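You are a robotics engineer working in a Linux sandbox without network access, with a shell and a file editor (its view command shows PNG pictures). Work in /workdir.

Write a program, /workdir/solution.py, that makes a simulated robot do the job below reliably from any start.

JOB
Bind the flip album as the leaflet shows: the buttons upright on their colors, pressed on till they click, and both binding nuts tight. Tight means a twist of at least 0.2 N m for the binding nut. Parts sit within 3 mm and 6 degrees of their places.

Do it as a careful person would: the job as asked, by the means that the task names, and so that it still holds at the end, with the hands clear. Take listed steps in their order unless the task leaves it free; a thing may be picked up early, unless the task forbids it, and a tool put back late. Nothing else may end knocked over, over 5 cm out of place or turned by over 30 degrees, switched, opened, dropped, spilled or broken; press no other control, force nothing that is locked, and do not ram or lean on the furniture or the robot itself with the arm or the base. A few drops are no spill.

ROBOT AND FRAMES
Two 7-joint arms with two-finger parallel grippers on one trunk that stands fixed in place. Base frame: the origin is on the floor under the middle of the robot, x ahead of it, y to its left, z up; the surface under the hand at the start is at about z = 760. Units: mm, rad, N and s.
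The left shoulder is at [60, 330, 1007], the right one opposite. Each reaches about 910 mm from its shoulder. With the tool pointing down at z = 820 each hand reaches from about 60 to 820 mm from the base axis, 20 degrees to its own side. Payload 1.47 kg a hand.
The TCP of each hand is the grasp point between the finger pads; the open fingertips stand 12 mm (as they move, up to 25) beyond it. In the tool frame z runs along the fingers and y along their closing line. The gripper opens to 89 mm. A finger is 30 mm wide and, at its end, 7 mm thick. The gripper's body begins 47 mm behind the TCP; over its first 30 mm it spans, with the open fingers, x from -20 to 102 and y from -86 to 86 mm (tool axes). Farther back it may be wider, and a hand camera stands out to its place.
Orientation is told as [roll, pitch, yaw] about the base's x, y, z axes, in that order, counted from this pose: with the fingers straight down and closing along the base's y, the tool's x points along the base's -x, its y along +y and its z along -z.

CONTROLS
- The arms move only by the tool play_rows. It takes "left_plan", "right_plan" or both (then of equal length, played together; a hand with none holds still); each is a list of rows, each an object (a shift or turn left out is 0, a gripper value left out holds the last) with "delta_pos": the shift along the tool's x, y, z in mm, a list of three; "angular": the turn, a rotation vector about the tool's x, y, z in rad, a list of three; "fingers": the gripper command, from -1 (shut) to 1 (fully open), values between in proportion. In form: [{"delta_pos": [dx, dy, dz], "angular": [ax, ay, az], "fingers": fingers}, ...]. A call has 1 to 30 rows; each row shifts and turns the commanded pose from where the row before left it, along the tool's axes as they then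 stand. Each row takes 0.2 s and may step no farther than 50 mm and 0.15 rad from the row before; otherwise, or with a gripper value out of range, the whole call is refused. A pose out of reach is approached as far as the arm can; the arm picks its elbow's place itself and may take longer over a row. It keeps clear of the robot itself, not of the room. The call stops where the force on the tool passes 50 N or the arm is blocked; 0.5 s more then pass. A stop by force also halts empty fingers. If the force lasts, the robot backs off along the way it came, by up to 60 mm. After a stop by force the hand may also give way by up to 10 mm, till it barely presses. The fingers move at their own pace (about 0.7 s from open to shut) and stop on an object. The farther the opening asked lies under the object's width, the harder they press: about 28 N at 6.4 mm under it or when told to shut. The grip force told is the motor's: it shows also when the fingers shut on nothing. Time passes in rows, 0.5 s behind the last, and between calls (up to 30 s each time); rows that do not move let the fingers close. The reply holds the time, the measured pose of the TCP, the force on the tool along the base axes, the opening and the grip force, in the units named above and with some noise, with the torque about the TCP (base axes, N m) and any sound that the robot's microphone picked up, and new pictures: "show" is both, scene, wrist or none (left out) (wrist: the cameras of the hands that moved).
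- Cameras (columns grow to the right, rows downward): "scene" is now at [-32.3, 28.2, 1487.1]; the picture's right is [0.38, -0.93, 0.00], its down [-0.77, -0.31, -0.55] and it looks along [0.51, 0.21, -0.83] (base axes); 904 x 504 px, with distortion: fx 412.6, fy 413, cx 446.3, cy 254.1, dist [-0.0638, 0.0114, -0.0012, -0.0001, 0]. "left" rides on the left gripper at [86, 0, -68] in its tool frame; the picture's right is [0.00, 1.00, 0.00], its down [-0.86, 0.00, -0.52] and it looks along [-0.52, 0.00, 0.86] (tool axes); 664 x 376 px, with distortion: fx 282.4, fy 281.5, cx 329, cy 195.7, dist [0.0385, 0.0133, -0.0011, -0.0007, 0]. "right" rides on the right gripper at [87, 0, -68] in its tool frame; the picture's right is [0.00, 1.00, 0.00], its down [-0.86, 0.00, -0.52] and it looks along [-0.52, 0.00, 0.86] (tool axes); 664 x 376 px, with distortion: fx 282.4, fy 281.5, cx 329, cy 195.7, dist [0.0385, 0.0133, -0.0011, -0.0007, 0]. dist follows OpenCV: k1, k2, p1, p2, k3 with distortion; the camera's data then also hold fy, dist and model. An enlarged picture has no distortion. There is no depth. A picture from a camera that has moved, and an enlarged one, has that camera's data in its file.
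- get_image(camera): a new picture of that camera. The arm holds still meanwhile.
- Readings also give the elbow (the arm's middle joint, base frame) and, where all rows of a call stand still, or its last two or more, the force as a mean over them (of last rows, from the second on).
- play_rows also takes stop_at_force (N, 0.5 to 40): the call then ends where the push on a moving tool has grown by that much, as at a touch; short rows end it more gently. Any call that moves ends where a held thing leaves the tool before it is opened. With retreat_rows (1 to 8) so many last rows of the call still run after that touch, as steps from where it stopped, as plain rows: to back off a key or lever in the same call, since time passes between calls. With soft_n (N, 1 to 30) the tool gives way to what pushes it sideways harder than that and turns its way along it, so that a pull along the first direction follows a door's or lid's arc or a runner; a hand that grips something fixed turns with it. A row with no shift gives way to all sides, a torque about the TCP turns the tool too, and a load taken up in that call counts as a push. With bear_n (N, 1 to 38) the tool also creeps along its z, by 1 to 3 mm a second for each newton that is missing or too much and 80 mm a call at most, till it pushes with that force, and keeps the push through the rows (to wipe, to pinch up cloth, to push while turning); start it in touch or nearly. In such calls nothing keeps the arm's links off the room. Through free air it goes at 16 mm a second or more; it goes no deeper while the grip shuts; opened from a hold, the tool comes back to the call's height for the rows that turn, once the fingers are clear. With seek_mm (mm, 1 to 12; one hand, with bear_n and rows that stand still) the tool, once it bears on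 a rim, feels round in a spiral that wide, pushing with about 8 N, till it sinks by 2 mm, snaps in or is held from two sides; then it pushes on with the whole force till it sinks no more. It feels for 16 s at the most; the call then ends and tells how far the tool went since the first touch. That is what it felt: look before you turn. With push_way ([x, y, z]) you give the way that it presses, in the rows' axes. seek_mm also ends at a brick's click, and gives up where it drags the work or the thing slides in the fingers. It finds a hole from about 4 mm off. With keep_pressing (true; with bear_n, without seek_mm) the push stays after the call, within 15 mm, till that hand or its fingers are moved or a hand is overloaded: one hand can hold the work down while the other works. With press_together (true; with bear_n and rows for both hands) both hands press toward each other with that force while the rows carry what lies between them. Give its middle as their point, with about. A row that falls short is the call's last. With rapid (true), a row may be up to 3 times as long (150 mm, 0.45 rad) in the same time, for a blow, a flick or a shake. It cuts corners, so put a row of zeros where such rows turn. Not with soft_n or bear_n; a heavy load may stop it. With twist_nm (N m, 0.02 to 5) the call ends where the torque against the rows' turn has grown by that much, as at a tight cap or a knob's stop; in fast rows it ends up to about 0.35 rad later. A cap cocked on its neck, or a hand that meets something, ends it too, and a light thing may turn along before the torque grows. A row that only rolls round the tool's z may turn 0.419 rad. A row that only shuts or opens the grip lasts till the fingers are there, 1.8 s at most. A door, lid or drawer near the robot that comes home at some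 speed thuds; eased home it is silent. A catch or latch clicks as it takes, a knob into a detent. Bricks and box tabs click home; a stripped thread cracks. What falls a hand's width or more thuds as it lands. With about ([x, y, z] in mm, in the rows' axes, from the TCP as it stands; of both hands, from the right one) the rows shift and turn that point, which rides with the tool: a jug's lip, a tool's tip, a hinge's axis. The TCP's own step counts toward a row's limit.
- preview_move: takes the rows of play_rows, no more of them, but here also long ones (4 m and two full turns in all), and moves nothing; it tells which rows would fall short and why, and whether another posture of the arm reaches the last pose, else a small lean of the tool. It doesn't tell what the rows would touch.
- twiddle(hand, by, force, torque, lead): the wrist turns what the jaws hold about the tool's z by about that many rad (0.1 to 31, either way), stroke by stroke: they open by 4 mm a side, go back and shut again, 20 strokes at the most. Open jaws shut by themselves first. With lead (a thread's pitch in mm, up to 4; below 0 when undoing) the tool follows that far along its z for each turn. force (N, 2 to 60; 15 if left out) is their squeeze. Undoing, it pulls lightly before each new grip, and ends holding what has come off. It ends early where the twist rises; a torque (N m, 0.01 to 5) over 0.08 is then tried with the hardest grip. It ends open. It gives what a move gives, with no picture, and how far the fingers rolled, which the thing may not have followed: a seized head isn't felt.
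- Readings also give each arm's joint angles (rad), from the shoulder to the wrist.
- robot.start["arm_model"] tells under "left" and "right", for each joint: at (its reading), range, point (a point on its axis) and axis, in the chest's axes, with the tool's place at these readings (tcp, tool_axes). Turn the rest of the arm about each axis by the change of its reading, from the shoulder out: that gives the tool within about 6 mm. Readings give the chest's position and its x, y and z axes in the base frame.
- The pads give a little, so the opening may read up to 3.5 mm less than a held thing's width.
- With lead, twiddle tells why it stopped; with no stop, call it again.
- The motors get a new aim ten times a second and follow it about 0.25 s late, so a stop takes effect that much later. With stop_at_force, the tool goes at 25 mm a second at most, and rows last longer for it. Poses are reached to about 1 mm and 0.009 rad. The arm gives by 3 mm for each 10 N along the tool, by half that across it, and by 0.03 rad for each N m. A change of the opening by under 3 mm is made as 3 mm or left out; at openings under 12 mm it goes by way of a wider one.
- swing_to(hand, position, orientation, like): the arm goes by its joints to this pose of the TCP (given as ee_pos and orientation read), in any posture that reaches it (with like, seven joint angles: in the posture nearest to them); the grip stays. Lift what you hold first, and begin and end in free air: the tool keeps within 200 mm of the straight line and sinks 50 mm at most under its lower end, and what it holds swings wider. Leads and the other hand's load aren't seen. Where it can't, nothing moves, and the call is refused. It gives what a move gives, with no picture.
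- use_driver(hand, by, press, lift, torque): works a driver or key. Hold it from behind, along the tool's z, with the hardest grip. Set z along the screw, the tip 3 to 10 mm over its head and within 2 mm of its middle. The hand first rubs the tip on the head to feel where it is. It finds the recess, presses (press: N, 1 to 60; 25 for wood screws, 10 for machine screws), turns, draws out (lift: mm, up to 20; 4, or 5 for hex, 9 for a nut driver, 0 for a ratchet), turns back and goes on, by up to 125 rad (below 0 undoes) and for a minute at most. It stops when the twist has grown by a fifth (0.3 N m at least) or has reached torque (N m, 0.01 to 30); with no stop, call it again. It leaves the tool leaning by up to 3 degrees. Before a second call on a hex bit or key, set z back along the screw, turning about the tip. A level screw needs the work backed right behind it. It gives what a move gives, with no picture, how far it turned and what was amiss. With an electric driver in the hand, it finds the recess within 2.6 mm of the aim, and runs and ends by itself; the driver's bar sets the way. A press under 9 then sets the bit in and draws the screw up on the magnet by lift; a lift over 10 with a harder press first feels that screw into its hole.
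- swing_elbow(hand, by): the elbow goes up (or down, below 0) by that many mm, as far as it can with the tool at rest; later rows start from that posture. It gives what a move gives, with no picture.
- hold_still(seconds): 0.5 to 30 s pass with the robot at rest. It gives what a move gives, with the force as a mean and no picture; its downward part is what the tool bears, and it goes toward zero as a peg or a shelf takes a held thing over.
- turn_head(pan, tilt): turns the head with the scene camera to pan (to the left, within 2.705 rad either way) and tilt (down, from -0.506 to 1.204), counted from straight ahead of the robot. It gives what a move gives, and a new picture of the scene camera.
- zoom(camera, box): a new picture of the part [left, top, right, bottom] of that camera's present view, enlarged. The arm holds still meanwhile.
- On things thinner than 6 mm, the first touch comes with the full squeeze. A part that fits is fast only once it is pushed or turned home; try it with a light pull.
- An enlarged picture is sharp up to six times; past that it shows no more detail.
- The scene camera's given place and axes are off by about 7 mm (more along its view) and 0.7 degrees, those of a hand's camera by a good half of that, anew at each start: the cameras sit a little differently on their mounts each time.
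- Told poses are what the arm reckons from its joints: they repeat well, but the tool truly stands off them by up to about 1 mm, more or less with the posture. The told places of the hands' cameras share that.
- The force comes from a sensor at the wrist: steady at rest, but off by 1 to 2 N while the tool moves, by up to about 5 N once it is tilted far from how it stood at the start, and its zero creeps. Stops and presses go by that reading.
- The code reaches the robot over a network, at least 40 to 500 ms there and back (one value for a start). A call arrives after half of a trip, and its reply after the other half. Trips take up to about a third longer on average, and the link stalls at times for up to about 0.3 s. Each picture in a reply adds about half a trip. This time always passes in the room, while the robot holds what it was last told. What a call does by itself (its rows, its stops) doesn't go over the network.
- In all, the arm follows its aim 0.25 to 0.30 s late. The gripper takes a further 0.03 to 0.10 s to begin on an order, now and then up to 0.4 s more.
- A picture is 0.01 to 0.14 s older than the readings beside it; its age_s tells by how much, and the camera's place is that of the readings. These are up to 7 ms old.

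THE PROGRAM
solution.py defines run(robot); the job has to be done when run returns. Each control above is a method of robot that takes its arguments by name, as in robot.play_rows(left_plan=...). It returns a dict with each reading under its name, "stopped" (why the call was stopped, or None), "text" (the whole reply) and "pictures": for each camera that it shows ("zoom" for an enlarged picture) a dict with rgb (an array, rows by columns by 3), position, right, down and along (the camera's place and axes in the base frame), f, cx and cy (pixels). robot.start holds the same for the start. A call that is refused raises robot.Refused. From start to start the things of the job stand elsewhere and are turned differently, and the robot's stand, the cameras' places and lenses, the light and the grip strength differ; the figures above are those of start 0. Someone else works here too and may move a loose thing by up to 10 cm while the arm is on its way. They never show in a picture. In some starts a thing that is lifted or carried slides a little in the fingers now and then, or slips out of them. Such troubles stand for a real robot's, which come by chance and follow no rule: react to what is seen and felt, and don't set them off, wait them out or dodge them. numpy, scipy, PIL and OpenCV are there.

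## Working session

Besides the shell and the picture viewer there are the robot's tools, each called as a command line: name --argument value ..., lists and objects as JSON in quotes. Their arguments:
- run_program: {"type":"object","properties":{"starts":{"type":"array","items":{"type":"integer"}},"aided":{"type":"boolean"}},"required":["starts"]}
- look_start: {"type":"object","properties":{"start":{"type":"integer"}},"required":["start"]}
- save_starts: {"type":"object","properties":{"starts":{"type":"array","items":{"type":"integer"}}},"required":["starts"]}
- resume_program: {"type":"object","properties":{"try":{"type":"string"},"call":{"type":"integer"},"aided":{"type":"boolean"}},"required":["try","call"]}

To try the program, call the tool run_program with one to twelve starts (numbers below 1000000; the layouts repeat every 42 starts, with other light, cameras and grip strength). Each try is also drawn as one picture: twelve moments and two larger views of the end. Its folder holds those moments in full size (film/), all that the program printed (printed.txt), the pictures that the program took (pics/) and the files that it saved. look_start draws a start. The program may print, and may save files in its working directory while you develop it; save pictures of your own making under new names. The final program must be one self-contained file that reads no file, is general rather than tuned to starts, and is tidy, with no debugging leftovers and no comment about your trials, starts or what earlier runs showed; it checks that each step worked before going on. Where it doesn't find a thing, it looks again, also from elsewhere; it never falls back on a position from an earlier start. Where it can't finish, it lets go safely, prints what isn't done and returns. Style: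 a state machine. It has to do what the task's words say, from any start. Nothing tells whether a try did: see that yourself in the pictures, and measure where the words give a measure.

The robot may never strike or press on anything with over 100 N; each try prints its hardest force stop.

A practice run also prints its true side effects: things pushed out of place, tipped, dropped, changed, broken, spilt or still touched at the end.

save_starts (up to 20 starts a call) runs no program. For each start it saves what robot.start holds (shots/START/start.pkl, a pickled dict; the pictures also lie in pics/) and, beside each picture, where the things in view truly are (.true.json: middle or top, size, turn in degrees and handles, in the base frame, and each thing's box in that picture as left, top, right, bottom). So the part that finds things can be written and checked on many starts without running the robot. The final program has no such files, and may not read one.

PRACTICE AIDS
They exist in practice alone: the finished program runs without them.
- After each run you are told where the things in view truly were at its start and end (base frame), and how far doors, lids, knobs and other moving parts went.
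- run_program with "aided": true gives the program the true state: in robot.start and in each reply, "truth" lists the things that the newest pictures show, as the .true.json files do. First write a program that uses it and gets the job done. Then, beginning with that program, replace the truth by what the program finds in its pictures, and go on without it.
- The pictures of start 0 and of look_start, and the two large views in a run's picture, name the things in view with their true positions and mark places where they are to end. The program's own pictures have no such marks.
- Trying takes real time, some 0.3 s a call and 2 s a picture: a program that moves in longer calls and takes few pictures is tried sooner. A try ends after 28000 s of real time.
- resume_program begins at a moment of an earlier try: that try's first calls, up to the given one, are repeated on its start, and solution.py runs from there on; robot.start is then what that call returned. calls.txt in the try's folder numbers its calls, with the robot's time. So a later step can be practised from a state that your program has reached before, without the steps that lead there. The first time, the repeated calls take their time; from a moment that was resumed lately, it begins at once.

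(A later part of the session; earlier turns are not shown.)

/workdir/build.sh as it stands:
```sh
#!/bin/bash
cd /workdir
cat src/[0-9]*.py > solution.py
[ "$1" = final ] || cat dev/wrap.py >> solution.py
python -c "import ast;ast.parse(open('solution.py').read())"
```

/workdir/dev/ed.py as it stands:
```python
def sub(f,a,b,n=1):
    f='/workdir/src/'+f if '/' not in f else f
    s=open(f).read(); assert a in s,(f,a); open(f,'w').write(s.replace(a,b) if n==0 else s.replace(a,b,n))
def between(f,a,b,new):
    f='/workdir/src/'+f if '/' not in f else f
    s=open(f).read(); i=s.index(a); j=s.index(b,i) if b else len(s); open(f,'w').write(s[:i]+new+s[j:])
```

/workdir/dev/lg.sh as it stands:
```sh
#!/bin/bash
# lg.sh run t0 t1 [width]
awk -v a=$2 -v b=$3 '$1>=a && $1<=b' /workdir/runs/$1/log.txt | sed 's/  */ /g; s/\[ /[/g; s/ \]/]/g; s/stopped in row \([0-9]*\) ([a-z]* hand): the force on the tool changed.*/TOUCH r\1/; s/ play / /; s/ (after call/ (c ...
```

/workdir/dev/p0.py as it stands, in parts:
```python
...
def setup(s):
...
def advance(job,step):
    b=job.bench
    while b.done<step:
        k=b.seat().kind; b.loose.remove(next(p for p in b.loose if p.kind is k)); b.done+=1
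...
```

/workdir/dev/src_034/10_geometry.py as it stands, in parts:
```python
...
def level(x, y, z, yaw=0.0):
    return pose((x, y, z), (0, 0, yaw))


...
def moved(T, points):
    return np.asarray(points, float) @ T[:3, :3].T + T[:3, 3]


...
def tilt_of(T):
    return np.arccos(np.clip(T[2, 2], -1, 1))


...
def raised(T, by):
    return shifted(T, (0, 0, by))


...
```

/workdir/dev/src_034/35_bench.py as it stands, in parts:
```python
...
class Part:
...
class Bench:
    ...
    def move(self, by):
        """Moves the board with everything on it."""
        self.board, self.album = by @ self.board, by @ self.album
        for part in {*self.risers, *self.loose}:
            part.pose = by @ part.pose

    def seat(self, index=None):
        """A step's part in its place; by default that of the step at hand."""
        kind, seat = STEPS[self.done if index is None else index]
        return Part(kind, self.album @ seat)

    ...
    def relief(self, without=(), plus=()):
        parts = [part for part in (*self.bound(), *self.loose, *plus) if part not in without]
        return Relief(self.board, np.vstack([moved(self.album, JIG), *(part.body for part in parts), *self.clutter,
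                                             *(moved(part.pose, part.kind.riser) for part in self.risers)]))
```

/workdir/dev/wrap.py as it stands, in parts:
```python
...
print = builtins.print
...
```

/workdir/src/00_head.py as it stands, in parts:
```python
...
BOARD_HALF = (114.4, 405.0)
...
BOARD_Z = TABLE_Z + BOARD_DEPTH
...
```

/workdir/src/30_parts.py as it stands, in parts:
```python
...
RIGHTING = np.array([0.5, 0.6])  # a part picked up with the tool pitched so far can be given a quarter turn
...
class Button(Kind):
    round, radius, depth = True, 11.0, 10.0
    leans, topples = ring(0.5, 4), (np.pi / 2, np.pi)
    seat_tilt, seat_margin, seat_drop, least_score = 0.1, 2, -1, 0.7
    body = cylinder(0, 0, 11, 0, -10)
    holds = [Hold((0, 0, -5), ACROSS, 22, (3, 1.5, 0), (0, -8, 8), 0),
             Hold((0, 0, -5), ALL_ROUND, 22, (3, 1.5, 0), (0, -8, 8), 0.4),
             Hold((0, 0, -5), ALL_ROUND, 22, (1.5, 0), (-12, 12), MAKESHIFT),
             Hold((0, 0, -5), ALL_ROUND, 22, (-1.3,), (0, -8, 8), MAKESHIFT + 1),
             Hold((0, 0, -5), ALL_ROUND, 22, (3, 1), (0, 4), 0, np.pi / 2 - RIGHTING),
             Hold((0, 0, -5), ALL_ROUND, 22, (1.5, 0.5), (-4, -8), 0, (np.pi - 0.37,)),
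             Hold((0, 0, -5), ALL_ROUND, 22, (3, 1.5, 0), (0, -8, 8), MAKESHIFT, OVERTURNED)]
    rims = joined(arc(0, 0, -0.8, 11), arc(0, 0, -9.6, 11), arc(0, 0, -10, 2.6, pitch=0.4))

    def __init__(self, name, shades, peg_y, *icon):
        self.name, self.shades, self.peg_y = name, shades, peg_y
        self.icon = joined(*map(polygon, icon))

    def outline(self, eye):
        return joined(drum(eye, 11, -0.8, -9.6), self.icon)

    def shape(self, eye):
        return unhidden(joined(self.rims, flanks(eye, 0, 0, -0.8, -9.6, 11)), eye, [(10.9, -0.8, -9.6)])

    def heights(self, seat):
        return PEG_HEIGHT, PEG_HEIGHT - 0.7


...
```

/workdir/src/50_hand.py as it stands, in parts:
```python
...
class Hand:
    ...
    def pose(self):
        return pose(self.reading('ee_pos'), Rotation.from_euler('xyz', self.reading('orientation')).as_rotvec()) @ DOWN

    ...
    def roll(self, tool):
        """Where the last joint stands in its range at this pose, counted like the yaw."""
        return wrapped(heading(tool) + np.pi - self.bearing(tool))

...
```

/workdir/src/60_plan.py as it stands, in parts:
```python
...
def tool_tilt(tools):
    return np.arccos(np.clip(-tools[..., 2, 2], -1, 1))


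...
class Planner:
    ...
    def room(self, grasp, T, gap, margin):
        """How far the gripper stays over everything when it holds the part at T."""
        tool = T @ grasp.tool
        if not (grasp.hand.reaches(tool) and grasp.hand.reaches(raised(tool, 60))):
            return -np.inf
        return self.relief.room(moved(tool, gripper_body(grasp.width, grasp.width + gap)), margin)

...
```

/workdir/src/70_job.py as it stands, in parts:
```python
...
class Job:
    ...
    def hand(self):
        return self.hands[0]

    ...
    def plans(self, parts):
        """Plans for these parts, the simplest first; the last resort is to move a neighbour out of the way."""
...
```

```bash
cd /workdir/dev; cat > p4.py <<'E'
from p0 import *
rng=np.random.default_rng(int(sys.argv[1]))
for it in range(int(sys.argv[2])):
    job=setup(0); b=job.bench
    dx,dy=rng.choice([-50,0,50,100,150]),rng.choice([-200,-100,-50,0,50])
    b.move(level(dx,dy,0))
    nut=rng.random()<0.6
    advance(job,16+rng.integers(2) if nut else 10+rng.integers(4)); k=b.seat().kind
    b.loose=[p for p in b.loose if len(p.kind.riser)]
    mode=rng.choice(['table','board']); side=rng.choice([0,0,0,2,2,3]) ; yaw=rng.uniform(-np.pi,np.pi)
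    along=rng.uniform(-100,100) if side==3 else rng.uniform(-400,360)
    tilt=rng.choice(k.topples)
    A=pose(turn=(0,tilt,0))@level(0,0,k.depth/2); A=raised(A,-moved(A,k.body)[:,2].min())
    if mode=='table': T=level(0,0,0,side*np.pi/2)@level(BOARD_HALF[side%2]+14+rng.uniform(0,10),along,-6,yaw)@A
    else: T=level(rng.uniform(-110,110),rng.uniform(-400,360),0,yaw)@A
    part=Part(k,b.board@T)
    if b.relief().room(part.body,3 if mode=='board' else 0)<-0.5: continue
    out=f'{k.name[:4]} {dx} {dy} {mode} {T[:2,3].round()} t{np.degrees(tilt):.0f}:'
    for n in range(7):
        b.loose.append(part); part.seen_by=list(job.hands)
        t0=time.time(); plan=next(filter(None,job.plans([part])),None); dt=time.time()-t0
        b.loose.remove(part)
        if plan is None: out+=f' NONE({dt:.0f}s)'; break
        if plan.part is not part: out+=' OTHER'; break
        if plan.binds: out+=' binds'; break
        g=plan.grasp; h=moved(plan.goal,k.body)[:,2].min()-BOARD_Z
        out+=f' {g.hand.name[0]}[w{g.width:.0f} a{tool_tilt(part.pose@g.tool):.2f} b{tool_tilt(plan.goal@g.tool):.2f} r{g.hand.roll(plan.goal@g.tool):.1f} d{h:.0f} {(np.linalg.inv(b.board)@plan.goal)[:2,3].round()} t{np.degrees(tilt_of(plan.goal)):.0f} {dt:.0f}s]'
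        part=Part(k,raised(plan.goal,-h))
    print(out,flush=True)
E
export OMP_NUM_THREADS=1; (timeout 500 python p4.py 1 24 > /tmp/a.txt &  timeout 500 python p4.py 2 24 > /tmp/b.txt; wait); cat /tmp/a.txt /tmp/b.txt
```

```text
pump 50 -50 table [-137.   78.] t180: l[w22 a0.37 b1.20 r0.2 d7 [  10. -165.] t90 1s] r[w22 a0.50 b1.07 r0.6 d6 [ 80. -60.] t0 1s] binds
nut 0 -50 table [ -34. -427.] t180: l[w12 a0.50 b1.07 r0.5 d3 [  0. 120.] t90 1s] l[w25 a0.50 b1.07 r-0.7 d3 [-80. -75.] t0 1s] binds
nut -50 -100 table [ 133. -209.] t90: NONE(0s)
nut 0 50 table [136.  75.] t90: NONE(0s)
nut 50 -200 table [139. 254.] t56: NONE(0s)
nut 100 0 board [ 73. 263.] t56: l[w25 a0.30 b0.75 r-1.2 d3 [ 80. -45.] t0 1s] binds
nut 0 -50 table [  76. -424.] t90: r[w25 a0.00 b0.00 r0.9 d0 [ 80. -30.] t90 1s] l[w25 a0.50 b1.07 r-0.7 d3 [-80. -75.] t0 1s] binds
bat  50 -100 board [ 87. -79.] t180: l[w22 a0.37 b1.20 r0.3 d7 [  10. -165.] t90 1s] r[w22 a0.50 b1.07 r0.7 d6 [ 80. -60.] t0 1s] binds
nut 50 -50 board [  35. -213.] t180: l[w12 a0.50 b1.07 r0.4 d3 [  0. 120.] t90 1s] l[w25 a0.50 b1.07 r-0.8 d3 [-80. -75.] t0 1s] binds
nut -50 0 table [-130.   87.] t56: l[w25 a0.01 b0.97 r-0.9 d1 [-80. -75.] t0 1s] binds
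nut 0 -100 table [-129.  205.] t180: l[w12 a0.50 b1.07 r0.8 d1 [  10. -120.] t90 1s] l[w25 a0.50 b1.07 r0.9 d2 [-80. -75.] t0 1s] binds
cat  0 -50 board [ -81. -247.] t90: l[w22 a0.50 b1.07 r0.9 d6 [  80. -135.] t0 1s] binds
nut 50 -100 table [  57. -418.] t90: r[w25 a0.00 b0.00 r1.0 d0 [ 80. -30.] t90 1s] l[w25 a0.50 b1.07 r-0.6 d3 [-80. -75.] t0 1s] binds
nut 100 0 board [  -3. -238.] t180: l[w12 a0.50 b1.07 r0.1 d3 [  0. 120.] t90 1s] l[w25 a0.50 b1.07 r-0.1 d2 [-80. -75.] t0 1s] binds
nut 50 -50 board [ -23. -216.] t56: l[w25 a0.01 b0.97 r-0.8 d1 [-80. -75.] t0 1s] binds
nut -50 50 board [-39. -91.] t90: l[w25 a0.00 b0.00 r1.9 d0 [ 80. -30.] t90 1s] l[w25 a0.50 b1.07 r0.1 d2 [-80. -75.] t0 1s] binds
nut 100 -50 table [-133. -169.] t180: l[w12 a0.50 b1.07 r0.3 d3 [  0. 120.] t90 1s] l[w25 a0.50 b1.07 r-0.8 d3 [-80. -75.] t0 1s] binds
ghos 150 50 table [140. -16.] t90: NONE(0s)
nut 150 0 board [ -84. -238.] t90: l[w25 a0.50 b1.07 r0.7 d2 [-80. -75.] t0 1s] binds
ghos 50 50 board [ 21. 255.] t180: l[w22 a0.37 b1.20 r0.8 d7 [  10. -120.] t90 1s] l[w22 a0.50 b1.07 r0.7 d6 [  10. -120.] t0 1s] binds
nut -50 -100 table [-137. -282.] t180: l[w12 a0.50 b1.07 r0.9 d1 [  10. -120.] t90 1s] l[w25 a0.50 b1.07 r0.1 d2 [-80. -75.] t0 1s] binds
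bat  50 -100 board [ -72. -262.] t180: l[w22 a0.37 b1.20 r0.3 d7 [  10. -165.] t90 1s] r[w22 a0.50 b1.07 r0.7 d6 [ 80. -60.] t0 1s] binds
nut 100 0 table [ -10. -424.] t180: l[w12 a0.50 b1.07 r0.1 d3 [  0. 120.] t90 1s] l[w25 a0.50 b1.07 r-0.1 d2 [-80. -75.] t0 1s] binds
nut 100 0 board [  1. 333.] t180: l[w12 a0.50 b1.07 r0.6 d1 [  0. 105.] t90 1s] l[w25 a0.50 b1.07 r0.4 d1 [-80. -75.] t0 1s] binds
bat  50 -100 board [  64. -395.] t90: r[w22 a0.50 b1.07 r0.7 d6 [ 80. -60.] t0 1s] binds
nut -50 -100 board [ -19. -161.] t56: l[w25 a0.01 b0.97 r-0.4 d1 [-80. -75.] t0 1s] binds
nut 0 -200 table [-122.  288.] t90: l[w25 a0.00 b0.00 r-0.9 d0 [ 80. -30.] t90 1s] r[w25 a0.60 b0.97 r0.9 d2 [ 80. -60.] t0 1s] binds
nut 100 -50 board [-103. -237.] t56: r[w25 a0.01 b0.97 r0.6 d2 [ 80. -60.] t0 1s] binds
cat  150 -50 table [  32. -433.] t90: r[w22 a0.50 b1.07 r0.7 d6 [ 80. -60.] t0 1s] binds
ghos 150 50 table [-131.  335.] t180: l[w22 a0.37 b1.20 r0.2 d7 [-80. -75.] t90 1s] l[w22 a0.50 b1.07 r0.9 d9 [  30. -120.] t0 1s] binds
nut -50 0 table [-136.  -16.] t180: l[w12 a0.50 b1.07 r0.7 d1 [  10. -120.] t90 1s] l[w25 a0.50 b1.07 r-0.3 d2 [-80. -75.] t0 1s] binds
ghos 50 -50 board [ 13. 142.] t180: l[w22 a0.37 b1.20 r0.2 d7 [  10. -165.] t90 1s] r[w22 a0.50 b1.07 r0.6 d6 [ 80. -60.] t0 1s] binds
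nut 100 -200 table [-128. -289.] t56: r[w25 a0.01 b0.97 r0.9 d2 [ 80. -60.] t0 1s] binds
nut 50 -100 table [-138. -336.] t180: l[w12 a0.50 b1.07 r0.6 d3 [  0. 120.] t90 1s] l[w25 a0.50 b1.07 r0.3 d2 [-80. -75.] t0 1s] binds
cat  100 -100 table [134. -43.] t180: NONE(0s)
ghos 50 0 board [ 12. 326.] t90: l[w22 a0.50 b1.07 r0.8 d6 [  10. -120.] t0 1s] binds
ghos 150 0 board [-45.  90.] t90: l[w22 a0.00 b0.00 r1.8 d0 [80.  0.] t90 1s] l[w22 a0.50 b1.07 r0.7 d9 [  10. -120.] t0 1s] binds
```

```bash
cd /workdir; PYTHONPATH=dev python - <<'E'
from ed import *
sub('30_parts.py',"(0, 4), 0, np.pi / 2 - RIGHTING)","(0, 4), 2, np.pi / 2 - RIGHTING)",0)
E
./build.sh; cat dev/exp_flip.py >> solution.py
```

```text
(no output)
```

run_program --starts '[0,2,15,5]' --aided true

```text
start 0: the program ran to its end; ended at 150 s after 59 calls; force stops 0; side effects: none; picture: runs/035_start0/film.png
truly, at the start (base frame, mm): spacer strip middle [387.0, -140.0, 778.0], turned -90.0 degrees; green album page middle [423.0, 345.0, 779.0], turned -90.0 degrees; spacer strip middle [431.0, -140.0, 778.0], turned -90.0 degrees; cream album page middle [527.0, 500.0, 779.0], turned -90.0 degrees; spacer strip middle [475.0, -140.0, 778.0], turned -90.0 degrees; purple album page middle [423.0, 15.0, 779.0], turned -90.0 degrees; spacer strip middle [519.0, -140.0, 778.0], turned -90.0 degrees; orange album page middle [423.0, 500.0, 779.0], turned -90.0 degrees; spacer strip middle [563.0, -140.0, 778.0], turned -90.0 degrees; album front cover middle [527.0, 345.0, 778.0], turned -90.0 degrees; washer middle [395.0, 210.0, 776.0], turned -90.0 degrees; washer middle [395.0, 150.0, 776.0], turned -90.0 degrees; pumpkin button middle [354.0, 18.0, 769.0],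 turned -111.0 degrees; ghost button middle [606.0, 75.0, 765.0], turned 5.0 degrees; cat button middle [552.0, -6.0, 771.0], turned 70.0 degrees; bat button middle [584.0, 306.0, 771.0], turned 86.0 degrees
truly, at the end (base frame, mm): spacer strip middle [387.0, -140.0, 778.0], turned -90.0 degrees; green album page middle [423.0, 345.0, 779.0], turned -90.0 degrees; spacer strip middle [431.0, -140.0, 778.0], turned -90.0 degrees; cream album page middle [527.0, 500.0, 779.0], turned -90.0 degrees; spacer strip middle [475.0, -140.0, 778.0], turned -90.0 degrees; purple album page middle [423.0, 15.0, 779.0], turned -90.0 degrees; spacer strip middle [519.0, -140.0, 778.0], turned -90.0 degrees; orange album page middle [423.0, 500.0, 779.0], turned -90.0 degrees; spacer strip middle [563.0, -140.0, 778.0], turned -90.0 degrees; album front cover middle [527.0, 345.0, 778.0], turned -90.0 degrees; washer middle [395.0, 210.0, 776.0], turned -90.0 degrees; washer middle [395.0, 150.0, 776.0], turned -90.0 degrees; pumpkin button middle [414.0, 223.0, 777.0], turned -106.0 degrees; ghost button middle [606.0, 75.0, 765.0], turned 5.0 degrees; cat button middle [552.0, -6.0, 771.0], turned 70.0 degrees; bat button middle [584.0, 306.0, 771.0], turned 86.0 degrees
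The album is bound.

start 2: the program ran to its end; ended at 474 s after 188 calls; force stops 0; side effects: al nut1 is still touched; picture: runs/035_start2/film.png
truly, at the start (base frame, mm): spacer strip middle [387.0, -240.0, 778.0], turned -90.0 degrees; green album page middle [423.0, 245.0, 779.0], turned -90.0 degrees; spacer strip middle [431.0, -240.0, 778.0], turned -90.0 degrees; cream album page middle [527.0, 400.0, 779.0], turned -90.0 degrees; spacer strip middle [475.0, -240.0, 778.0], turned -90.0 degrees; purple album page middle [423.0, -85.0, 779.0], turned -90.0 degrees; spacer strip middle [519.0, -240.0, 778.0], turned -90.0 degrees; orange album page middle [423.0, 400.0, 779.0], turned -90.0 degrees; spacer strip middle [563.0, -240.0, 778.0], turned -90.0 degrees; album front cover middle [527.0, 245.0, 778.0], turned -90.0 degrees; washer middle [395.0, 110.0, 776.0], turned -90.0 degrees; washer middle [395.0, 50.0, 776.0], turned -90.0 degrees; pumpkin button middle [609.0, -39.0, 765.0], turned -71.0 degrees; ghost button middle [355.0, 55.0, 769.0], turned 27.0 degrees; cat button middle [517.0, -64.0, 771.0], turned 171.0 degrees; bat button middle [595.0, 204.0, 769.0], turned 8.0 degrees
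truly, at the end (base frame, mm): spacer strip middle [387.0, -240.0, 778.0], turned -90.0 degrees; green album page middle [423.0, 245.0, 779.0], turned -90.0 degrees; spacer strip middle [431.0, -240.0, 778.0], turned -90.0 degrees; cream album page middle [527.0, 400.0, 779.0], turned -90.0 degrees; spacer strip middle [475.0, -240.0, 778.0], turned -90.0 degrees; purple album page middle [423.0, -85.0, 779.0], turned -90.0 degrees; spacer strip middle [519.0, -240.0, 778.0], turned -90.0 degrees; orange album page middle [423.0, 400.0, 779.0], turned -90.0 degrees; spacer strip middle [563.0, -240.0, 778.0], turned -90.0 degrees; album front cover middle [527.0, 245.0, 778.0], turned -90.0 degrees; washer middle [395.0, 110.0, 776.0], turned -90.0 degrees; washer middle [395.0, 50.0, 776.0], turned -90.0 degrees; pumpkin button middle [555.0, 140.0, 771.0], turned -150.0 degrees; ghost button middle [356.0, 54.0, 770.0], turned 27.0 degrees; cat button middle [517.0, -64.0, 771.0], turned 171.0 degrees; bat button middle [555.0, 65.0, 771.0], turned 90.0 degrees
The album is bound.

start 15: the program ran to its end; ended at 1254 s after 480 calls; force stops 0; side effects: none; picture: runs/035_start15/film.png
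truly, at the start (base frame, mm): spacer strip middle [487.0, -140.0, 778.0], turned -90.0 degrees; green album page middle [523.0, 345.0, 779.0], turned -90.0 degrees; spacer strip middle [531.0, -140.0, 778.0], turned -90.0 degrees; cream album page middle [627.0, 500.0, 779.0], turned -90.0 degrees; spacer strip middle [575.0, -140.0, 778.0], turned -90.0 degrees; purple album page middle [523.0, 15.0, 779.0], turned -90.0 degrees; spacer strip middle [619.0, -140.0, 778.0], turned -90.0 degrees; orange album page middle [523.0, 500.0, 779.0], turned -90.0 degrees; spacer strip middle [663.0, -140.0, 778.0], turned -90.0 degrees; album front cover middle [627.0, 345.0, 778.0], turned -90.0 degrees; washer middle [495.0, 210.0, 776.0], turned -90.0 degrees; washer middle [495.0, 150.0, 776.0], turned -90.0 degrees; pumpkin button middle [701.0, 65.0, 768.0], turned -175.0 degrees; ghost button middle [648.0, 120.0, 771.0], turned -164.0 degrees; cat button middle [616.0, 32.0, 771.0], turned -159.0 degrees; bat button middle [461.0, 110.0, 771.0], turned -101.0 degrees
truly, at the end (base frame, mm): spacer strip middle [487.0, -140.0, 778.0], turned -90.0 degrees; green album page middle [523.0, 345.0, 779.0], turned -90.0 degrees; spacer strip middle [531.0, -140.0, 778.0], turned -90.0 degrees; cream album page middle [627.0, 500.0, 779.0], turned -90.0 degrees; spacer strip middle [575.0, -140.0, 778.0], turned -90.0 degrees; purple album page middle [523.0, 15.0, 779.0], turned -90.0 degrees; spacer strip middle [619.0, -140.0, 778.0], turned -90.0 degrees; orange album page middle [523.0, 500.0, 779.0], turned -90.0 degrees; spacer strip middle [663.0, -140.0, 778.0], turned -90.0 degrees; album front cover middle [627.0, 345.0, 778.0], turned -90.0 degrees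; washer middle [495.0, 210.0, 776.0], turned -90.0 degrees; washer middle [495.0, 150.0, 776.0], turned -90.0 degrees; pumpkin button middle [584.0, 61.0, 771.0], turned 75.0 degrees; ghost button middle [648.0, 120.0, 771.0], turned -164.0 degrees; cat button middle [616.0, 32.0, 771.0], turned -159.0 degrees; bat button middle [594.0, -14.0, 771.0], turned 165.0 degrees
The album is bound.

start 5: the program ran to its end; ended at 370 s after 144 calls; force stops 0; side effects: none; picture: runs/035_start5/film.png
truly, at the start (base frame, mm): spacer strip middle [537.0, -240.0, 778.0], turned -90.0 degrees; green album page middle [573.0, 245.0, 779.0], turned -90.0 degrees; spacer strip middle [581.0, -240.0, 778.0], turned -90.0 degrees; cream album page middle [677.0, 400.0, 779.0], turned -90.0 degrees; spacer strip middle [625.0, -240.0, 778.0], turned -90.0 degrees; purple album page middle [573.0, -85.0, 779.0], turned -90.0 degrees; spacer strip middle [669.0, -240.0, 778.0], turned -90.0 degrees; orange album page middle [573.0, 400.0, 779.0], turned -90.0 degrees; spacer strip middle [713.0, -240.0, 778.0], turned -90.0 degrees; album front cover middle [677.0, 245.0, 778.0], turned -90.0 degrees; washer middle [545.0, 110.0, 776.0], turned -90.0 degrees; washer middle [545.0, 50.0, 776.0], turned -90.0 degrees; pumpkin button middle [503.0, -193.0, 768.0], turned -24.0 degrees; ghost button middle [725.0, 3.0, 771.0], turned 40.0 degrees; cat button middle [632.0, -36.0, 771.0], turned -51.0 degrees; bat button middle [755.0, -300.0, 765.0], turned -137.0 degrees
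truly, at the end (base frame, mm): spacer strip middle [537.0, -240.0, 778.0], turned -90.0 degrees; green album page middle [573.0, 245.0, 779.0], turned -90.0 degrees; spacer strip middle [581.0, -240.0, 778.0], turned -90.0 degrees; cream album page middle [677.0, 400.0, 779.0], turned -90.0 degrees; spacer strip middle [625.0, -240.0, 778.0], turned -90.0 degrees; purple album page middle [573.0, -85.0, 779.0], turned -90.0 degrees; spacer strip middle [669.0, -240.0, 778.0], turned -90.0 degrees; orange album page middle [573.0, 400.0, 779.0], turned -90.0 degrees; spacer strip middle [713.0, -240.0, 778.0], turned -90.0 degrees; album front cover middle [677.0, 245.0, 778.0], turned -90.0 degrees; washer middle [545.0, 110.0, 776.0], turned -90.0 degrees; washer middle [545.0, 50.0, 776.0], turned -90.0 degrees; pumpkin button middle [684.0, -41.0, 771.0], turned -135.0 degrees; ghost button middle [725.0, 3.0, 771.0], turned 40.0 degrees; cat button middle [632.0, -36.0, 771.0], turned -51.0 degrees; bat button middle [654.0, -85.0, 771.0], turned -90.0 degrees
The album is bound.
```

```bash
cd /workdir; for s in 0 2; do echo "== $s"; dev/lg.sh 035_start$s 0 2000 230 | grep -v ' c[0-9]* ' | cut -c1-170 | head -90; done
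```

```text
== 0
 0.0 SURVEY step -1 (c 0)
 10.9 sightings#0 18 of 18 missing []
 10.9 cat button 0.95 [77.91 -186.23 9.17] yaw 159.1 lean [-0.8 -0.5] tilt 1
 10.9 bat button 0.94 [109.19 126.26 10.1] yaw 175.5 lean [-0.2 0.1] tilt 0
 10.9 pumpkin button 0.98 [-121.81 -161.68 5.38] yaw -23.2 lean [-0.5 -26.4] tilt 26
 10.9 ghost button 0.93 [132.99 -105.04 2.1] yaw 96.0 lean [1.3 0.5] tilt 1
 10.9 washer 0.77 [-74.9 32.51 3.54] yaw -0.0 lean [-3.4 -1.9] tilt 4
 10.9 washer 0.76 [-75.5 -28.5 4.58] yaw -0.0 lean [-2.8 -0.] tilt 3
 10.9 nut 0.80 [54.47 66.87 18.9] yaw -5.4 lean [0.1 0.2] tilt 0
 10.9 nut 0.74 [-123.78 106.02 15.36] yaw 4.9 lean [-0.3 -0.8] tilt 1
 10.9 REGISTER step 0 (c 9)
 36.2 measure#4 back cover 0.85 shift [4.29 -3.7 0.81] turn [0.87 -1.51 -0.62] [474.82 179.32 781.61] yaw -0.3 lean [0.9 -1.5] 
 36.2 FLIP nut -0.5 1.5707963267948966
 36.2 LOOK step 0 (c 18)
 38.5 measure#5 nut 0.92 shift [-0.47 0.39 -0.28] tilt 0 [529.97 246.85 783.62] yaw -5.5 lean [0.1 0.] 
 38.5 plan left tool [519.64 245.03 798.55] yaw 9.5 lean [4.7 -28.3] goal [394.15 115.33 791.52] yaw 134.7 lean [-43.6 -43.2]
 38.5 PICK step 0 (c 20)
 49.9 !! SETBACK the fingers met something over the nut
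 49.9 !! flip setback the fingers met something over the nut
 51.7 FLIP nut -0.4 0.9
 51.7 LOOK step 0 (c 24)
 54.2 measure#6 nut 0.92 shift [-0.09 -0.84 -0.27] tilt 0 [353.25 286.55 777.84] yaw 3.2 lean [0. 0.] 
 54.2 plan left tool [345.08 283.86 793.72] yaw 18.2 lean [7.2 -21.8] goal [549.95 184.1 800.66] yaw 134.7 lean [-20.4 -20.2]
 54.2 PICK step 0 (c 26)
 71.2 CARRY step 0 (c 32)
 75.8 SET_DOWN step 0 (c 33)
 83.7 FLIP pumpkin button -0.37 1.5707963267948966
 83.7 LOOK step 0 (c 37)
 86.9 measure#7 pumpkin button 0.99 shift [0.75 -0.43 0.43] tilt 27 [352.05 18.04 773.54] yaw -23.0 lean [-0.2 -26.7] | err [0.3 0.02 0.08] true yaw -111.0 tilt 26
 86.9 plan left tool [355.94 16.42 792.73] yaw 172.6 lean [2.6 -5.7] goal [400.29 243.91 789.46] yaw 164.7 lean [-18.1 -66.4]
 86.9 PICK step 0 (c 39)
 100.9 CARRY step 0 (c 45)
 104.0 !! SETBACK the left arm fell short
 104.0 !! flip setback the left arm fell short
 106.4 FLIP bat button -0.37 1.5707963267948966
 106.4 LOOK step 0 (c 48)
 108.7 !! SETBACK the left arm fell short
 108.7 !! flip setback the left arm fell short
 109.7 FORGET bat button [584.66 305.28 771.1] 0.0 [109.19 126.26]
 109.7 FORGET nut [529.97 246.76 774.87] 0.0 [54.79 67.48]
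 109.7 FORGET nut [559.81 174.15 776.31] 52.0 [84.99 -4.99]
 113.6 !! SETBACK the left arm fell short
 113.6 RECOVER step 0 (c 51)
 113.6 CHOOSE step 0 (c 51)
 113.6 plan spacer left binds gap 12 w 14 G [0. 0. 19.32] yaw 90.0 lean [0. 0.] tool [473.3 -140.45 800.32] yaw 87.7 lean [0. 0.] goal [494.85 179.46 786.8] yaw -0.3 lean
 113.6 LOOK step 0 (c 51)
 119.8 !! SETBACK the left arm fell short
 119.8 RECOVER step 0 (c 52)
 132.2 CHOOSE step 0 (c 54)
 132.2 plan spacer left binds gap 12 w 14 G [0. 0. 19.32] yaw 90.0 lean [0. 0.] tool [473.3 -140.45 800.32] yaw 87.7 lean [0. 0.] goal [494.85 179.46 786.8] yaw -0.3 lean
 132.2 LOOK step 0 (c 54)
 141.3 measure#8 spacer 0.90 shift [2.02 0.2 0.45] turn [-0.3 0.05 2.25] [475.33 -140.25 781.45] yaw -0.0 lean [-0.3 0.1] | err [0.32 -0.27 0.45] true yaw -90.0 tilt 0
 141.3 CHOOSE step 0 (c 57)
 141.3 RIGHTED spacer [475.33 -140.09 781.] yaw -0.0 lean [0. 0.]
 141.3 CHOOSE step 18 (c 57)
 141.3 FINISH step 18 (c 57)
 149.9 END 18
== 2
 0.0 SURVEY step -1 (c 0)
 9.4 sightings#0 18 of 18 missing []
 9.4 pumpkin button 0.98 [135.73 -119.32 2.13] yaw 19.1 lean [0.9 0.2] tilt 1
 9.4 cat button 0.97 [42.69 -144.33 9.38] yaw -99.5 lean [0.2 0.6] tilt 1
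 9.4 nut 0.84 [62.06 -91.15 19.23] yaw 4.4 lean [0.6 0.] tilt 1
 9.4 nut 0.81 [109.05 6.89 19.32] yaw 0.9 lean [-0.6 -1.] tilt 1
 9.4 washer 0.80 [-75.43 31.1 4.45] yaw -0.0 lean [-3. -0.5] tilt 3
 9.4 washer 0.82 [-75.63 -29.67 4.88] yaw -0.1 lean [-0.4 0.4] tilt 1
 9.4 ghost button 0.98 [-121.6 -25.37 5.43] yaw 114.8 lean [2.2 -26.] tilt 26
 9.4 bat button 0.81 [126.02 125.38 3.81] yaw 95.1 lean [0.9 24.4] tilt 24
 9.4 REGISTER step 0 (c 9)
 36.6 measure#4 back cover 0.81 shift [8.88 6.14 0.76] turn [1.23 0.38 0.26] [474.63 78.99 781.56] yaw 0.1 lean [1.2 0.4] 
 36.6 FLIP nut -0.5 1.5707963267948966
 36.6 LOOK step 0 (c 18)
 39.6 measure#5 nut 0.82 shift [0.06 0.46 0.3] tilt 0 [537.84 -11.42 784.29] yaw 4.1 lean [0. -0.1] 
 39.6 plan left tool [530.98 -19.25 798.72] yaw 49.1 lean [21.7 -18.7] goal [470.58 -21.94 791.52] yaw 165.1 lean [-15.8 -59.3]
 39.6 PICK step 0 (c 20)
 57.2 CARRY step 0 (c 26)
 62.8 SET_DOWN step 0 (c 27)
 71.7 FLIP nut -2.0707963267948966 3.141592653589793
 71.7 LOOK step 0 (c 31)
 74.6 measure#6 nut 0.69 shift [-1.17 -1.4 0.64] tilt 90 [483.6 -27.05 779.15] yaw 175.5 lean [-23.9 -86.9] 
 74.6 plan left tool [497.97 -32.62 798.5] yaw 165.6 lean [11.2 26.6] goal [399.47 154.31 791.52] yaw 135.1 lean [-43.3 -43.4]
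 74.6 PICK step 0 (c 33)
 90.7 CARRY step 0 (c 39)
 95.0 SET_DOWN step 0 (c 40)
 103.4 FLIP nut -0.4 0.9
 103.4 LOOK step 0 (c 44)
 106.5 measure#7 nut 0.91 shift [-0.33 0.09 -0.5] tilt 0 [584.48 86.45 783.57] yaw -0.0 lean [0.1 0.2] 
 106.5 plan left tool [580.36 78.95 799.7] yaw 60.0 lean [19.8 -11.5] goal [397.78 4.19 798.4] yaw -179.9 lean [0. -28.6]
 106.5 PICK step 0 (c 46)
 124.3 CARRY step 0 (c 52)
 129.3 SET_DOWN step 0 (c 53)
 138.1 FLIP pumpkin button -0.37 1.5707963267948966
 138.1 LOOK step 0 (c 57)
 141.0 measure#8 pumpkin button 0.99 shift [0.27 -0.87 1.45] tilt 0 [609.27 -40.64 771.33] yaw 18.7 lean [-0.2 0.2] | err [0.25 -1.66 1.33] true yaw -71.0 tilt 0
 141.0 no plan
 141.0 FLIP bat button -0.37 1.5707963267948966
 141.0 LOOK step 0 (c 59)
 149.1 measure#9 bat button 0.98 shift [-1.25 -0.38 1.19] tilt 27 [596.74 203.62 774.14] yaw 99.3 lean [0. 27.3] | err [-0.55 -0.38 0.7] true yaw 10.0 tilt 27
 149.1 no plan
 149.1 FORGET pumpkin button [609.01 -40.8 765.08] 0.0 [134.24 -120.2]
 149.1 FORGET bat button [594.72 203.7 768.95] 27.0 [120.19 124.32]
 149.1 FORGET nut [414.6 139.21 775.] 180.0 [-60. 60.]
 149.1 FORGET nut [411.78 4.21 776.43] 52.0 [-62.95 -75.]
 164.3 sightings#10 2 of 4 missing ['nut']
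 164.3 pumpkin button 0.95 [134.34 -118.25 3.42] yaw 17.3 lean [0.9 -0.1] tilt 1
 164.3 bat button 0.73 [121.44 -149.79 8.76] yaw -4.7 lean [0.3 67.3] tilt 67
 170.2 sightings#11 3 of 4 missing ['nut']
 170.2 pumpkin button 0.97 [135.02 -118.33 2.73] yaw 19.0 lean [0.6 0.4] tilt 1
 170.2 nut 0.83 [-70.91 -77.58 14.55] yaw -173.7 lean [6.7 -51.9] tilt 52
 170.2 bat button 0.85 [-2.72 -31.58 27.34] yaw -179.5 lean [0.7 -89.2] tilt 89
 176.1 sightings#12 3 of 4 missing ['nut']
 176.1 nut 0.70 [-59.56 59.01 0.64] yaw 25.5 lean [142. -109.5] tilt 179
 176.1 bat button 0.85 [121.55 129.04 -9.39] yaw 50.5 lean [1. -154.6] tilt 155
 176.1 pumpkin button 0.76 [9.61 54.01 19.39] yaw 172.6 lean [-11.7 -89.5] tilt 90
 183.6 sightings#13 3 of 4 missing ['pumpkin button']
 183.6 bat button 0.90 [37.37 119. 23.67] yaw -71.9 lean [-146.1 79.9] tilt 167
 183.6 nut 0.70 [38.59 120.12 11.76] yaw -108.0 lean [50.7 -17.1] tilt 53
 183.6 nut 0.80 [-59.53 59.74 -0.01] yaw 179.6 lean [-64.1 -167.3] tilt 179
 190.9 sightings#14 0 of 4 missing ['nut', 'pumpkin button', 'bat button']
 190.9 CHOOSE step 10 (c 73)
 190.9 SEARCH step 10 (c 73)
 201.5 sightings#15 4 of 4 missing []
 201.5 pumpkin button 0.99 [135.33 -119.29 2.62] yaw 19.2 lean [1.6 -0.3] tilt 2
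 201.5 nut 0.74 [-61.55 59.25 3.22] yaw -133.4 lean [-137.4 -115.7] tilt 180
 201.5 bat button 0.76 [121.57 124.21 6.49] yaw -52.9 lean [1.9 14.8] tilt 15
 201.5 nut 0.68 [-71.12 -78.03 15.98] yaw 173.6 lean [2.6 -51.5] tilt 52
 201.5 CHOOSE step 10 (c 80)
 201.5 plan pumpkin button left RELAY gap 12 w 22 G [-7.22 1.93 20.09] yaw 165.0 lean [-8.9 -33.2] tool [601.56 -40.34 789.95] yaw -175.8 lean [2.5 -34.3] goal [554.6 139
 201.5 LOOK step 10 (c 80)
 222.1 measure#19 pumpkin button 0.99 shift [0.1 -0.26 1.06] tilt 0 [609.12 -40.04 770.92] yaw 18.7 lean [-0.1 0.2] | err [0.11 -1.05 0.92] true yaw -71.0 tilt 0
 222.1 CHOOSE step 10 (c 82)
 222.1 plan pumpkin button left RELAY gap 12 w 22 G [-7.22 1.93 20.09] yaw 165.0 lean [-8.9 -33.2] tool [601.47 -40.66 790.01] yaw -176.3 lean [2.2 -34.3] goal [554.6 139
 222.1 PICK step 10 (c 82)
 238.5 CARRY step 10 (c 88)
 242.9 SET_DOWN step 10 (c 89)
 251.2 CHOOSE step 10 (c 93)
 251.2 plan pumpkin button left binds gap 12 w 22 G [0. 0. 16.92] yaw 90.0 lean [0. 0.] tool [554.6 139.35 792.92] yaw 30.1 lean [0. 0.] goal [461.62 121.26 830.6] yaw 0.
 251.2 LOOK step 10 (c 93)
 255.3 measure#20 pumpkin button 0.98 shift [0.9 1.44 -0.96] tilt 0 [555.53 140.78 775.04] yaw -60.3 lean [0.1 0.3] | err [0.5 0.78 -0.96] true yaw -150.0 tilt 0
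 255.3 CHOOSE step 10 (c 95)
 255.3 RIGHTED pumpkin button [555.19 140.57 776.04] yaw -60.3 lean [0. 0.]
 255.3 plan pumpkin button left binds gap 12 w 22 G [0. 0. 16.92] yaw 90.0 lean [0. 0.] tool [555.19 140.57 792.97] yaw 29.7 lean [0. 0.] goal [461.62 121.26 830.6] yaw 0
 255.3 CHOOSE step 13 (c 95)
 255.3 plan bat button left RELAY gap 12 w 22 G [-1.91 -7.11 18.81] yaw 75.0 lean [16.6 -4.4] tool [591.96 199.46 795.07] yaw 21.1 lean [8.3 -1.2] goal [554.67 64.35 776.
 255.3 LOOK step 13 (c 95)
 259.8 measure#21 bat button 0.98 shift [2.67 0.39 -0.68] tilt 27 [597.42 203.44 774.18] yaw 99.4 lean [-0. 27.1] | err [0.14 -0.57 0.73] true yaw 10.0 tilt 27
 259.8 CHOOSE step 13 (c 97)
 259.8 plan bat button left RELAY gap 12 w 22 G [-1.71 6.4 18.85] yaw -75.0 lean [-33.2 -8.9] tool [600.94 200.81 792.96] yaw 21.1 lean [13.5 -4.7] goal [554.67 64.35 778
```

```bash
cd /workdir; dev/lg.sh 035_start0 38 52 250;  dev/lg.sh 035_start0 86 133 250 | grep ' c[0-9]* '; echo; dev/lg.sh 035_start2 39 104 250 | grep ' c[0-9]* '; echo; dev/lg.sh 035_start2 290 500 200 | grep -v ' c[0-9]* ' | grep -v CHOOSE | cut -c1-200
```

```text
 38.5 c19 l 5 [531. 266.5 893.7] [-0. 0. 1.57] F [0.1 -0.1 0.2] w 69.6 0.1 
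 38.5 measure#5 nut 0.92 shift [-0.47 0.39 -0.28] tilt 0 [529.97 246.85 783.62] yaw -5.5 lean [0.1 0.] 
 38.5 plan left tool [519.64 245.03 798.55] yaw 9.5 lean [4.7 -28.3] goal [394.15 115.33 791.52] yaw 134.7 lean [-43.6 -43.2]
 38.5 PICK step 0 (c 20)
 44.5 c21 l 15 [519.4 245.5 840.9] [0.01 -0.5 0.16] F [0.1 0.3 -0.4] w 36.4 0.2 q [0.4 0.1 -0.3 2.5 -1. 0.1 -1.9] 
 47.1 c22 l 9 3.0 [519.3 244.7 820.8] [0. -0.5 0.16] F [-0.1 -0.1 0.] w 36.4 0.0 
 49.9 c23 l 8 3.0 [520.4 244.6 811.1] [0. -0.5 0.17] F [1.6 -0.1 1.4] w 36.4 0.0 TOUCH r8
 49.9 !! SETBACK the fingers met something over the nut
 49.9 !! flip setback the fingers met something over the nut
 51.7 c24 l 5 [519.1 244.8 851.1] [0. -0.5 0.16] F [0.2 -0.1 -0.2] w 36.4 0.1 
 51.7 FLIP nut -0.4 0.9
 51.7 LOOK step 0 (c 24)
 86.9 c38 l 12 [339.1 32.5 888.9] [-0. 0. 2.36] F [0. -0.4 0.1] w 70.0 0.2 q [0.8 -0.1 0. 2.4 -0. 0.8 0.] 
 91.1 c40 l 7 [342.1 16.6 820.6] [-0.06 0.09 3.] F [0.3 0. 0.1] w 34.0 0.1 
 93.7 c41 l 8 3.0 [346. 16.4 813.1] [-0.06 0.09 3.01] F [-0.3 -0.1 0.7] w 34.0 0.1 
 96.1 c42 l 8 3.0 [351.4 16.4 803.9] [-0.06 0.09 3.01] F [0. -0.2 0.2] w 34.0 0.1 
 98.5 c43 l 8 3.0 [356.2 16.2 792.5] [-0.06 0.09 3.01] F [-0.1 -0.6 0.1] w 34.0 0.1 
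 99.7 c44 l 1 [356.1 16.3 792.5] [-0.06 0.09 3.01] F [0. -0.1 0.] w 21.2 24.5 
 100.9 c45 l 2 [350.1 16.8 803.3] [-0.06 0.09 3.01] F [-0.1 0. 0.3] w 21.2 24.6 
 104.0 c46 l 11 [396.4 227.3 817.] [0.02 1.12 2.9] F [0.3 -0.5 -0.3] w 21.2 25.4 q [0.6 -0.2 -0.3 3.1 -3.1 0.9 3.1] 
 105.2 c47 l 2 [397. 227.6 825.4] [0.02 1.12 2.9] F [-0.1 -0.1 -0.5] w 21.2 24.6 
 106.4 c48 l 1 [396. 227.1 825.3] [0. 1.13 2.89] F [0. -0.5 -0.5] w 25.6 0.1 
 108.7 c49 l 11 [477.5 269.4 862.6] [-0.08 0.59 2.74] F [0.1 0.1 -0.5] w 69.6 0.2 q [1.7 -0.1 -1.6 2.4 -3. -0.2 2.7] 
 109.7 c50 l 1 [477.3 269.2 863.5] [-0.08 0.59 2.74] F [0.1 -0.3 -0.1] w 69.6 0.1 
 113.6 c51 l 16 [351.6 498.1 1044.6] [0.04 0.07 -2.88] F [0.1 0. 0.1] w 69.6 0.1 q [-1.1 -0. 0.5 1.8 -3.1 -1.3 2.8] 
 119.8 c52 l 27 [461.9 -61.2 905.8] [-0.01 0.01 1.71] F [0.6 -0.1 0.5] w 69.6 0.0 q [-2.2 -1.2 2.2 0.5 -2.3 -1.6 2.2] 
 126.3 c53 l 27 [329.6 540.2 1060.5] [0. -0.01 3.14] F [-0.7 0.2 0.1] w 69.6 0.0 q [-2.5 -0.3 1.6 1.7 -2.8 -1.4 2.1] 
 132.2 c54 swin l 0 [330. 540.2 1060.1] [-0. -0.01 3.14] F [0.3 -0.1 0.1] w 69.6 0.0 

 39.6 c19 l 6 [537.7 7.8 894.9] [0. 0. 1.57] F [-0.2 -0.6 0.4] w 69.6 0.1 
 45.0 c21 l 10 [530.8 -19. 828.8] [-0. -0.5 0.85] F [-1. 0.7 1.] w 36.4 0.0 
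 47.7 c22 l 9 3.0 [530.6 -19. 820.4] [-0. -0.5 0.86] F [-0.8 0.5 1.] w 36.4 0.1 
 50.5 c23 l 9 3.0 [531.3 -19.1 811.2] [-0. -0.5 0.86] F [-0.6 0.6 1.] w 36.4 0.1 
 53.0 c24 l 8 3.0 [531. -18.3 799.1] [-0. -0.5 0.86] F [-0.8 0.5 0.9] w 36.4 0.0 
 54.9 c25 l 1 [530.9 -18.3 799.2] [-0. -0.5 0.86] F [-0.7 0.5 1.] w 24.8 16.8 
 57.2 c26 l 3 [531.4 -18.5 810.1] [-0. -0.5 0.86] F [-0.5 0.4 0.6] w 24.8 16.3 
 62.8 c27 l 23 [470.9 -22.2 816.9] [0. 1.07 2.88] F [-1.5 1.5 0.6] w 24.8 16.7 q [1.2 0.4 -0.4 2.3 -2.3 0.6 2.8] 
 65.5 c28 l 9 3.0 [470.6 -22.8 797.9] [-0. 1.07 2.88] F [-1.2 1.4 0.7] w 24.8 16.8 
 68.2 c29 l 8 3.0 [470. -23.2 791.7] [0. 1.07 2.88] F [-1.4 1. 1.3] w 24.8 16.9 TOUCH r8
 69.5 c30 l 1 [469.8 -22. 791.8] [-0. 1.07 2.88] F [-1. 1. 1.4] w 28.8 0.0 
 71.7 c31 l 6 [469.9 -22.4 833.6] [0. 1.07 2.88] F [-0.8 1.4 1.] w 28.8 0.0 
 74.6 c32 l 9 [473.8 -23.3 901.9] [0. 0. 2.88] F [0.3 -0.3 0.4] w 70.0 0.0 
 79.1 c34 l 5 [498.6 -32.4 829.7] [-0.08 -0.5 2.92] F [0.3 -1.6 -0.2] w 36.8 0.1 
 81.9 c35 l 9 3.0 [498.2 -32.1 821.8] [-0.08 -0.5 2.92] F [0.7 -1.6 -0.3] w 36.8 0.1 
 84.6 c36 l 9 3.0 [498. -32.3 811.2] [-0.08 -0.5 2.92] F [0.5 -1.4 -0.2] w 36.8 0.1 
 87.3 c37 l 9 3.0 [497.9 -32.4 800.] [-0.08 -0.5 2.92] F [0.4 -1.8 -0.2] w 36.8 0.0 
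 89.2 c38 l 1 [498. -32.4 800.2] [-0.08 -0.5 2.91] F [0.4 -1.7 -0.2] w 24.8 17.0 
 90.7 c39 l 3 [497.7 -33. 812.2] [-0.08 -0.5 2.91] F [0.4 -1.1 -0.6] w 24.8 16.3 
 95.0 c40 l 16 [399.4 155. 818.1] [0. 1.07 2.36] F [-0.7 0.4 -0.6] w 24.8 16.3 q [0.2 -0.1 0. 2.9 2.5 0.8 -2.9] 
 97.5 c41 l 8 3.0 [399.7 154.8 798.1] [0. 1.07 2.36] F [-0.5 0. 0.] w 24.8 16.6 
 100.0 c42 l 8 3.0 [400.5 154.5 791.8] [0. 1.07 2.36] F [-0.5 0.6 0.8] w 24.8 16.4 TOUCH r8
 101.7 c43 l 1 [400.5 154.5 791.8] [0. 1.07 2.36] F [-0.5 0.4 0.5] w 28.8 0.1 
 103.4 c44 l 4 [399.6 154.4 822.8] [0. 1.07 2.36] F [-0.4 0.3 0.1] w 28.8 0.0 

 294.7 measure#22 bat button 0.95 shift [0.54 1.15 0.49] tilt 1 [555.16 65.47 776.49] yaw -179.4 lean [0.3 -0.5] | err [0.21 0.49 0.49] true yaw 90.0 tilt 0
 294.7 RIGHTED bat button [555.17 65.28 775.99] yaw -179.4 lean [0. 0.]
 294.7 plan bat button left binds gap 12 w 22 G [0. 0. 19.92] yaw 90.0 lean [0. 0.] tool [555.17 65.28 795.92] yaw -89.4 lean [0. 0.] goal [461.7 37.26 830.6] yaw 0.1 lean [0. 0.] cpu 0.1
 294.7 plan nut left RELAY gap 12 w 12.0 G [-3.09 11.52 -36.33] yaw 105.0 lean [-146.2 -39.2] tool [411.2 150.08 802.63] yaw -71.3 lean [-26.8 -8.9] goal [494.85 -115.71 779.6] yaw 30.1 lean [63.6 63.
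 294.7 LOOK step 16 (c 110)
 299.7 measure#23 nut 0.72 shift [0.42 0.79 -0.44] tilt 180 [415.32 139.76 765.78] yaw -80.8 lean [-172.6 50.] 
 299.7 plan nut left RELAY gap 12 w 12.0 G [3.09 -11.52 -36.33] yaw -75.0 lean [146.2 39.2] tool [408.66 149.6 802.41] yaw -56.6 lean [-23.6 -15.9] goal [494.85 -115.71 779.6] yaw -149.9 lean [63.6 63
 299.7 PICK step 16 (c 112)
 316.1 CARRY step 16 (c 118)
 322.5 SET_DOWN step 16 (c 119)
 330.9 plan nut left RELAY gap 12 w 24.8 G [-13.49 -7.79 12.22] yaw 30.0 lean [21.5 -37.2] tool [403.72 6.61 799.49] yaw -162.9 lean [-13.5 -10.9] goal [544.71 19.34 784.42] yaw 60.1 lean [0. 0.] cpu 
 330.9 LOOK step 16 (c 123)
 336.2 measure#24 nut 0.62 shift [0.58 4.58 1.54] tilt 53 [405.05 5.03 781.89] yaw -178.7 lean [7.7 -52.] 
 341.1 measure#25 nut 0.80 shift [0.32 4.14 0.75] tilt 52 [404.81 4.52 781.11] yaw -171.6 lean [8.2 -51.8] 
 341.1 plan nut left RELAY gap 12 w 24.8 G [-16.27 0. 10.8] yaw 0.0 lean [0. -25.8] tool [406.26 4.24 799.59] yaw -171.5 lean [4.4 -26.3] goal [554.73 4.35 784.32] yaw 60.1 lean [0. 0.] cpu 0.7
 341.1 PICK step 16 (c 127)
 359.5 CARRY step 16 (c 133)
 363.5 !! SETBACK the left arm fell short
 363.5 RECOVER step 16 (c 134)
 365.0 CARRY step 16 (c 135)
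 366.4 !! SETBACK the left arm fell short
 366.4 RECOVER step 16 (c 136)
 367.6 CARRY step 16 (c 137)
 369.0 !! SETBACK the left arm fell short
 369.0 RECOVER step 16 (c 138)
 370.2 CARRY step 16 (c 139)
 371.6 !! SETBACK the left arm fell short
 371.6 RECOVER step 16 (c 140)
 372.8 UNLOAD step 16 (c 141)
 372.8 CARRY step 16 (c 141)
 374.6 !! SETBACK the left arm fell short
 374.6 RECOVER step 16 (c 142)
 375.8 CARRY step 16 (c 143)
 377.2 !! SETBACK the left arm fell short
 377.2 RECOVER step 16 (c 144)
 378.4 CARRY step 16 (c 145)
 379.8 !! SETBACK the left arm fell short
 379.8 RECOVER step 16 (c 146)
 381.0 CARRY step 16 (c 147)
 382.4 !! SETBACK the left arm fell short
 382.4 RECOVER step 16 (c 148)
 383.6 UNLOAD step 16 (c 149)
 383.6 CARRY step 16 (c 149)
 385.7 !! SETBACK the left arm fell short
 385.7 RECOVER step 16 (c 150)
 386.9 CARRY step 16 (c 151)
 388.3 !! SETBACK the left arm fell short
 388.3 RECOVER step 16 (c 152)
 389.5 CARRY step 16 (c 153)
 390.9 !! SETBACK the left arm fell short
 390.9 RECOVER step 16 (c 154)
 390.9 CARRY step 16 (c 154)
 392.4 !! SETBACK the left arm fell short
 392.4 RECOVER step 16 (c 155)
 393.5 UNLOAD step 16 (c 156)
 393.5 CARRY step 16 (c 156)
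 395.4 !! SETBACK the left arm fell short
 395.4 RECOVER step 16 (c 157)
 396.6 CARRY step 16 (c 158)
 398.0 !! SETBACK the left arm fell short
 398.0 RECOVER step 16 (c 159)
 399.2 CARRY step 16 (c 160)
 400.6 !! SETBACK the left arm fell short
 400.6 GIVE_UP step 16 (c 161)
 400.6 plan nut right RELAY gap 12 w 24.8 G [4.96 -18.53 5.98] yaw -75.0 lean [59.3 15.9] tool [499.08 -119.93 797.62] yaw 135.1 lean [20.2 20.3] goal [554.74 -10.65 785.54] yaw -59.9 lean [0. 0.] cpu
 400.6 LOOK step 17 (c 161)
 426.9 measure#26 nut 0.76 shift [-0.69 -1.1 -1.08] tilt 90 [493.9 -117.05 777.36] yaw -50.7 lean [66. 61.2] 
 426.9 plan nut right RELAY gap 12 w 24.8 G [-20.93 0. 6.94] yaw 180.0 lean [-0. -61.4] tool [499.57 -121.24 798.26] yaw 131.9 lean [18.8 21.9] goal [554.73 4.35 784.58] yaw 60.1 lean [0. 0.] cpu 0.6
 426.9 PICK step 17 (c 172)
 443.0 CARRY step 17 (c 178)
 448.6 SET_DOWN step 17 (c 179)
 457.5 plan nut right binds gap 12 w 24.8 G [0. 0. 16.35] yaw 0.0 lean [0. 0.] tool [554.73 4.35 800.35] yaw 60.1 lean [0. 0.] goal [494.7 39.29 842.2] yaw 0.1 lean [0. 0.] cpu 0.0
 457.5 LOOK step 17 (c 183)
 464.6 measure#27 nut 0.84 shift [-0.35 -1.04 -0.49] tilt 0 [554.31 3.34 783.51] yaw 60.5 lean [-0.2 -0.4] 
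 464.6 RIGHTED nut [554.26 3.16 784.01] yaw 60.5 lean [0. 0.]
 464.6 FINISH step 18 (c 185)
 474.1 END 18
```

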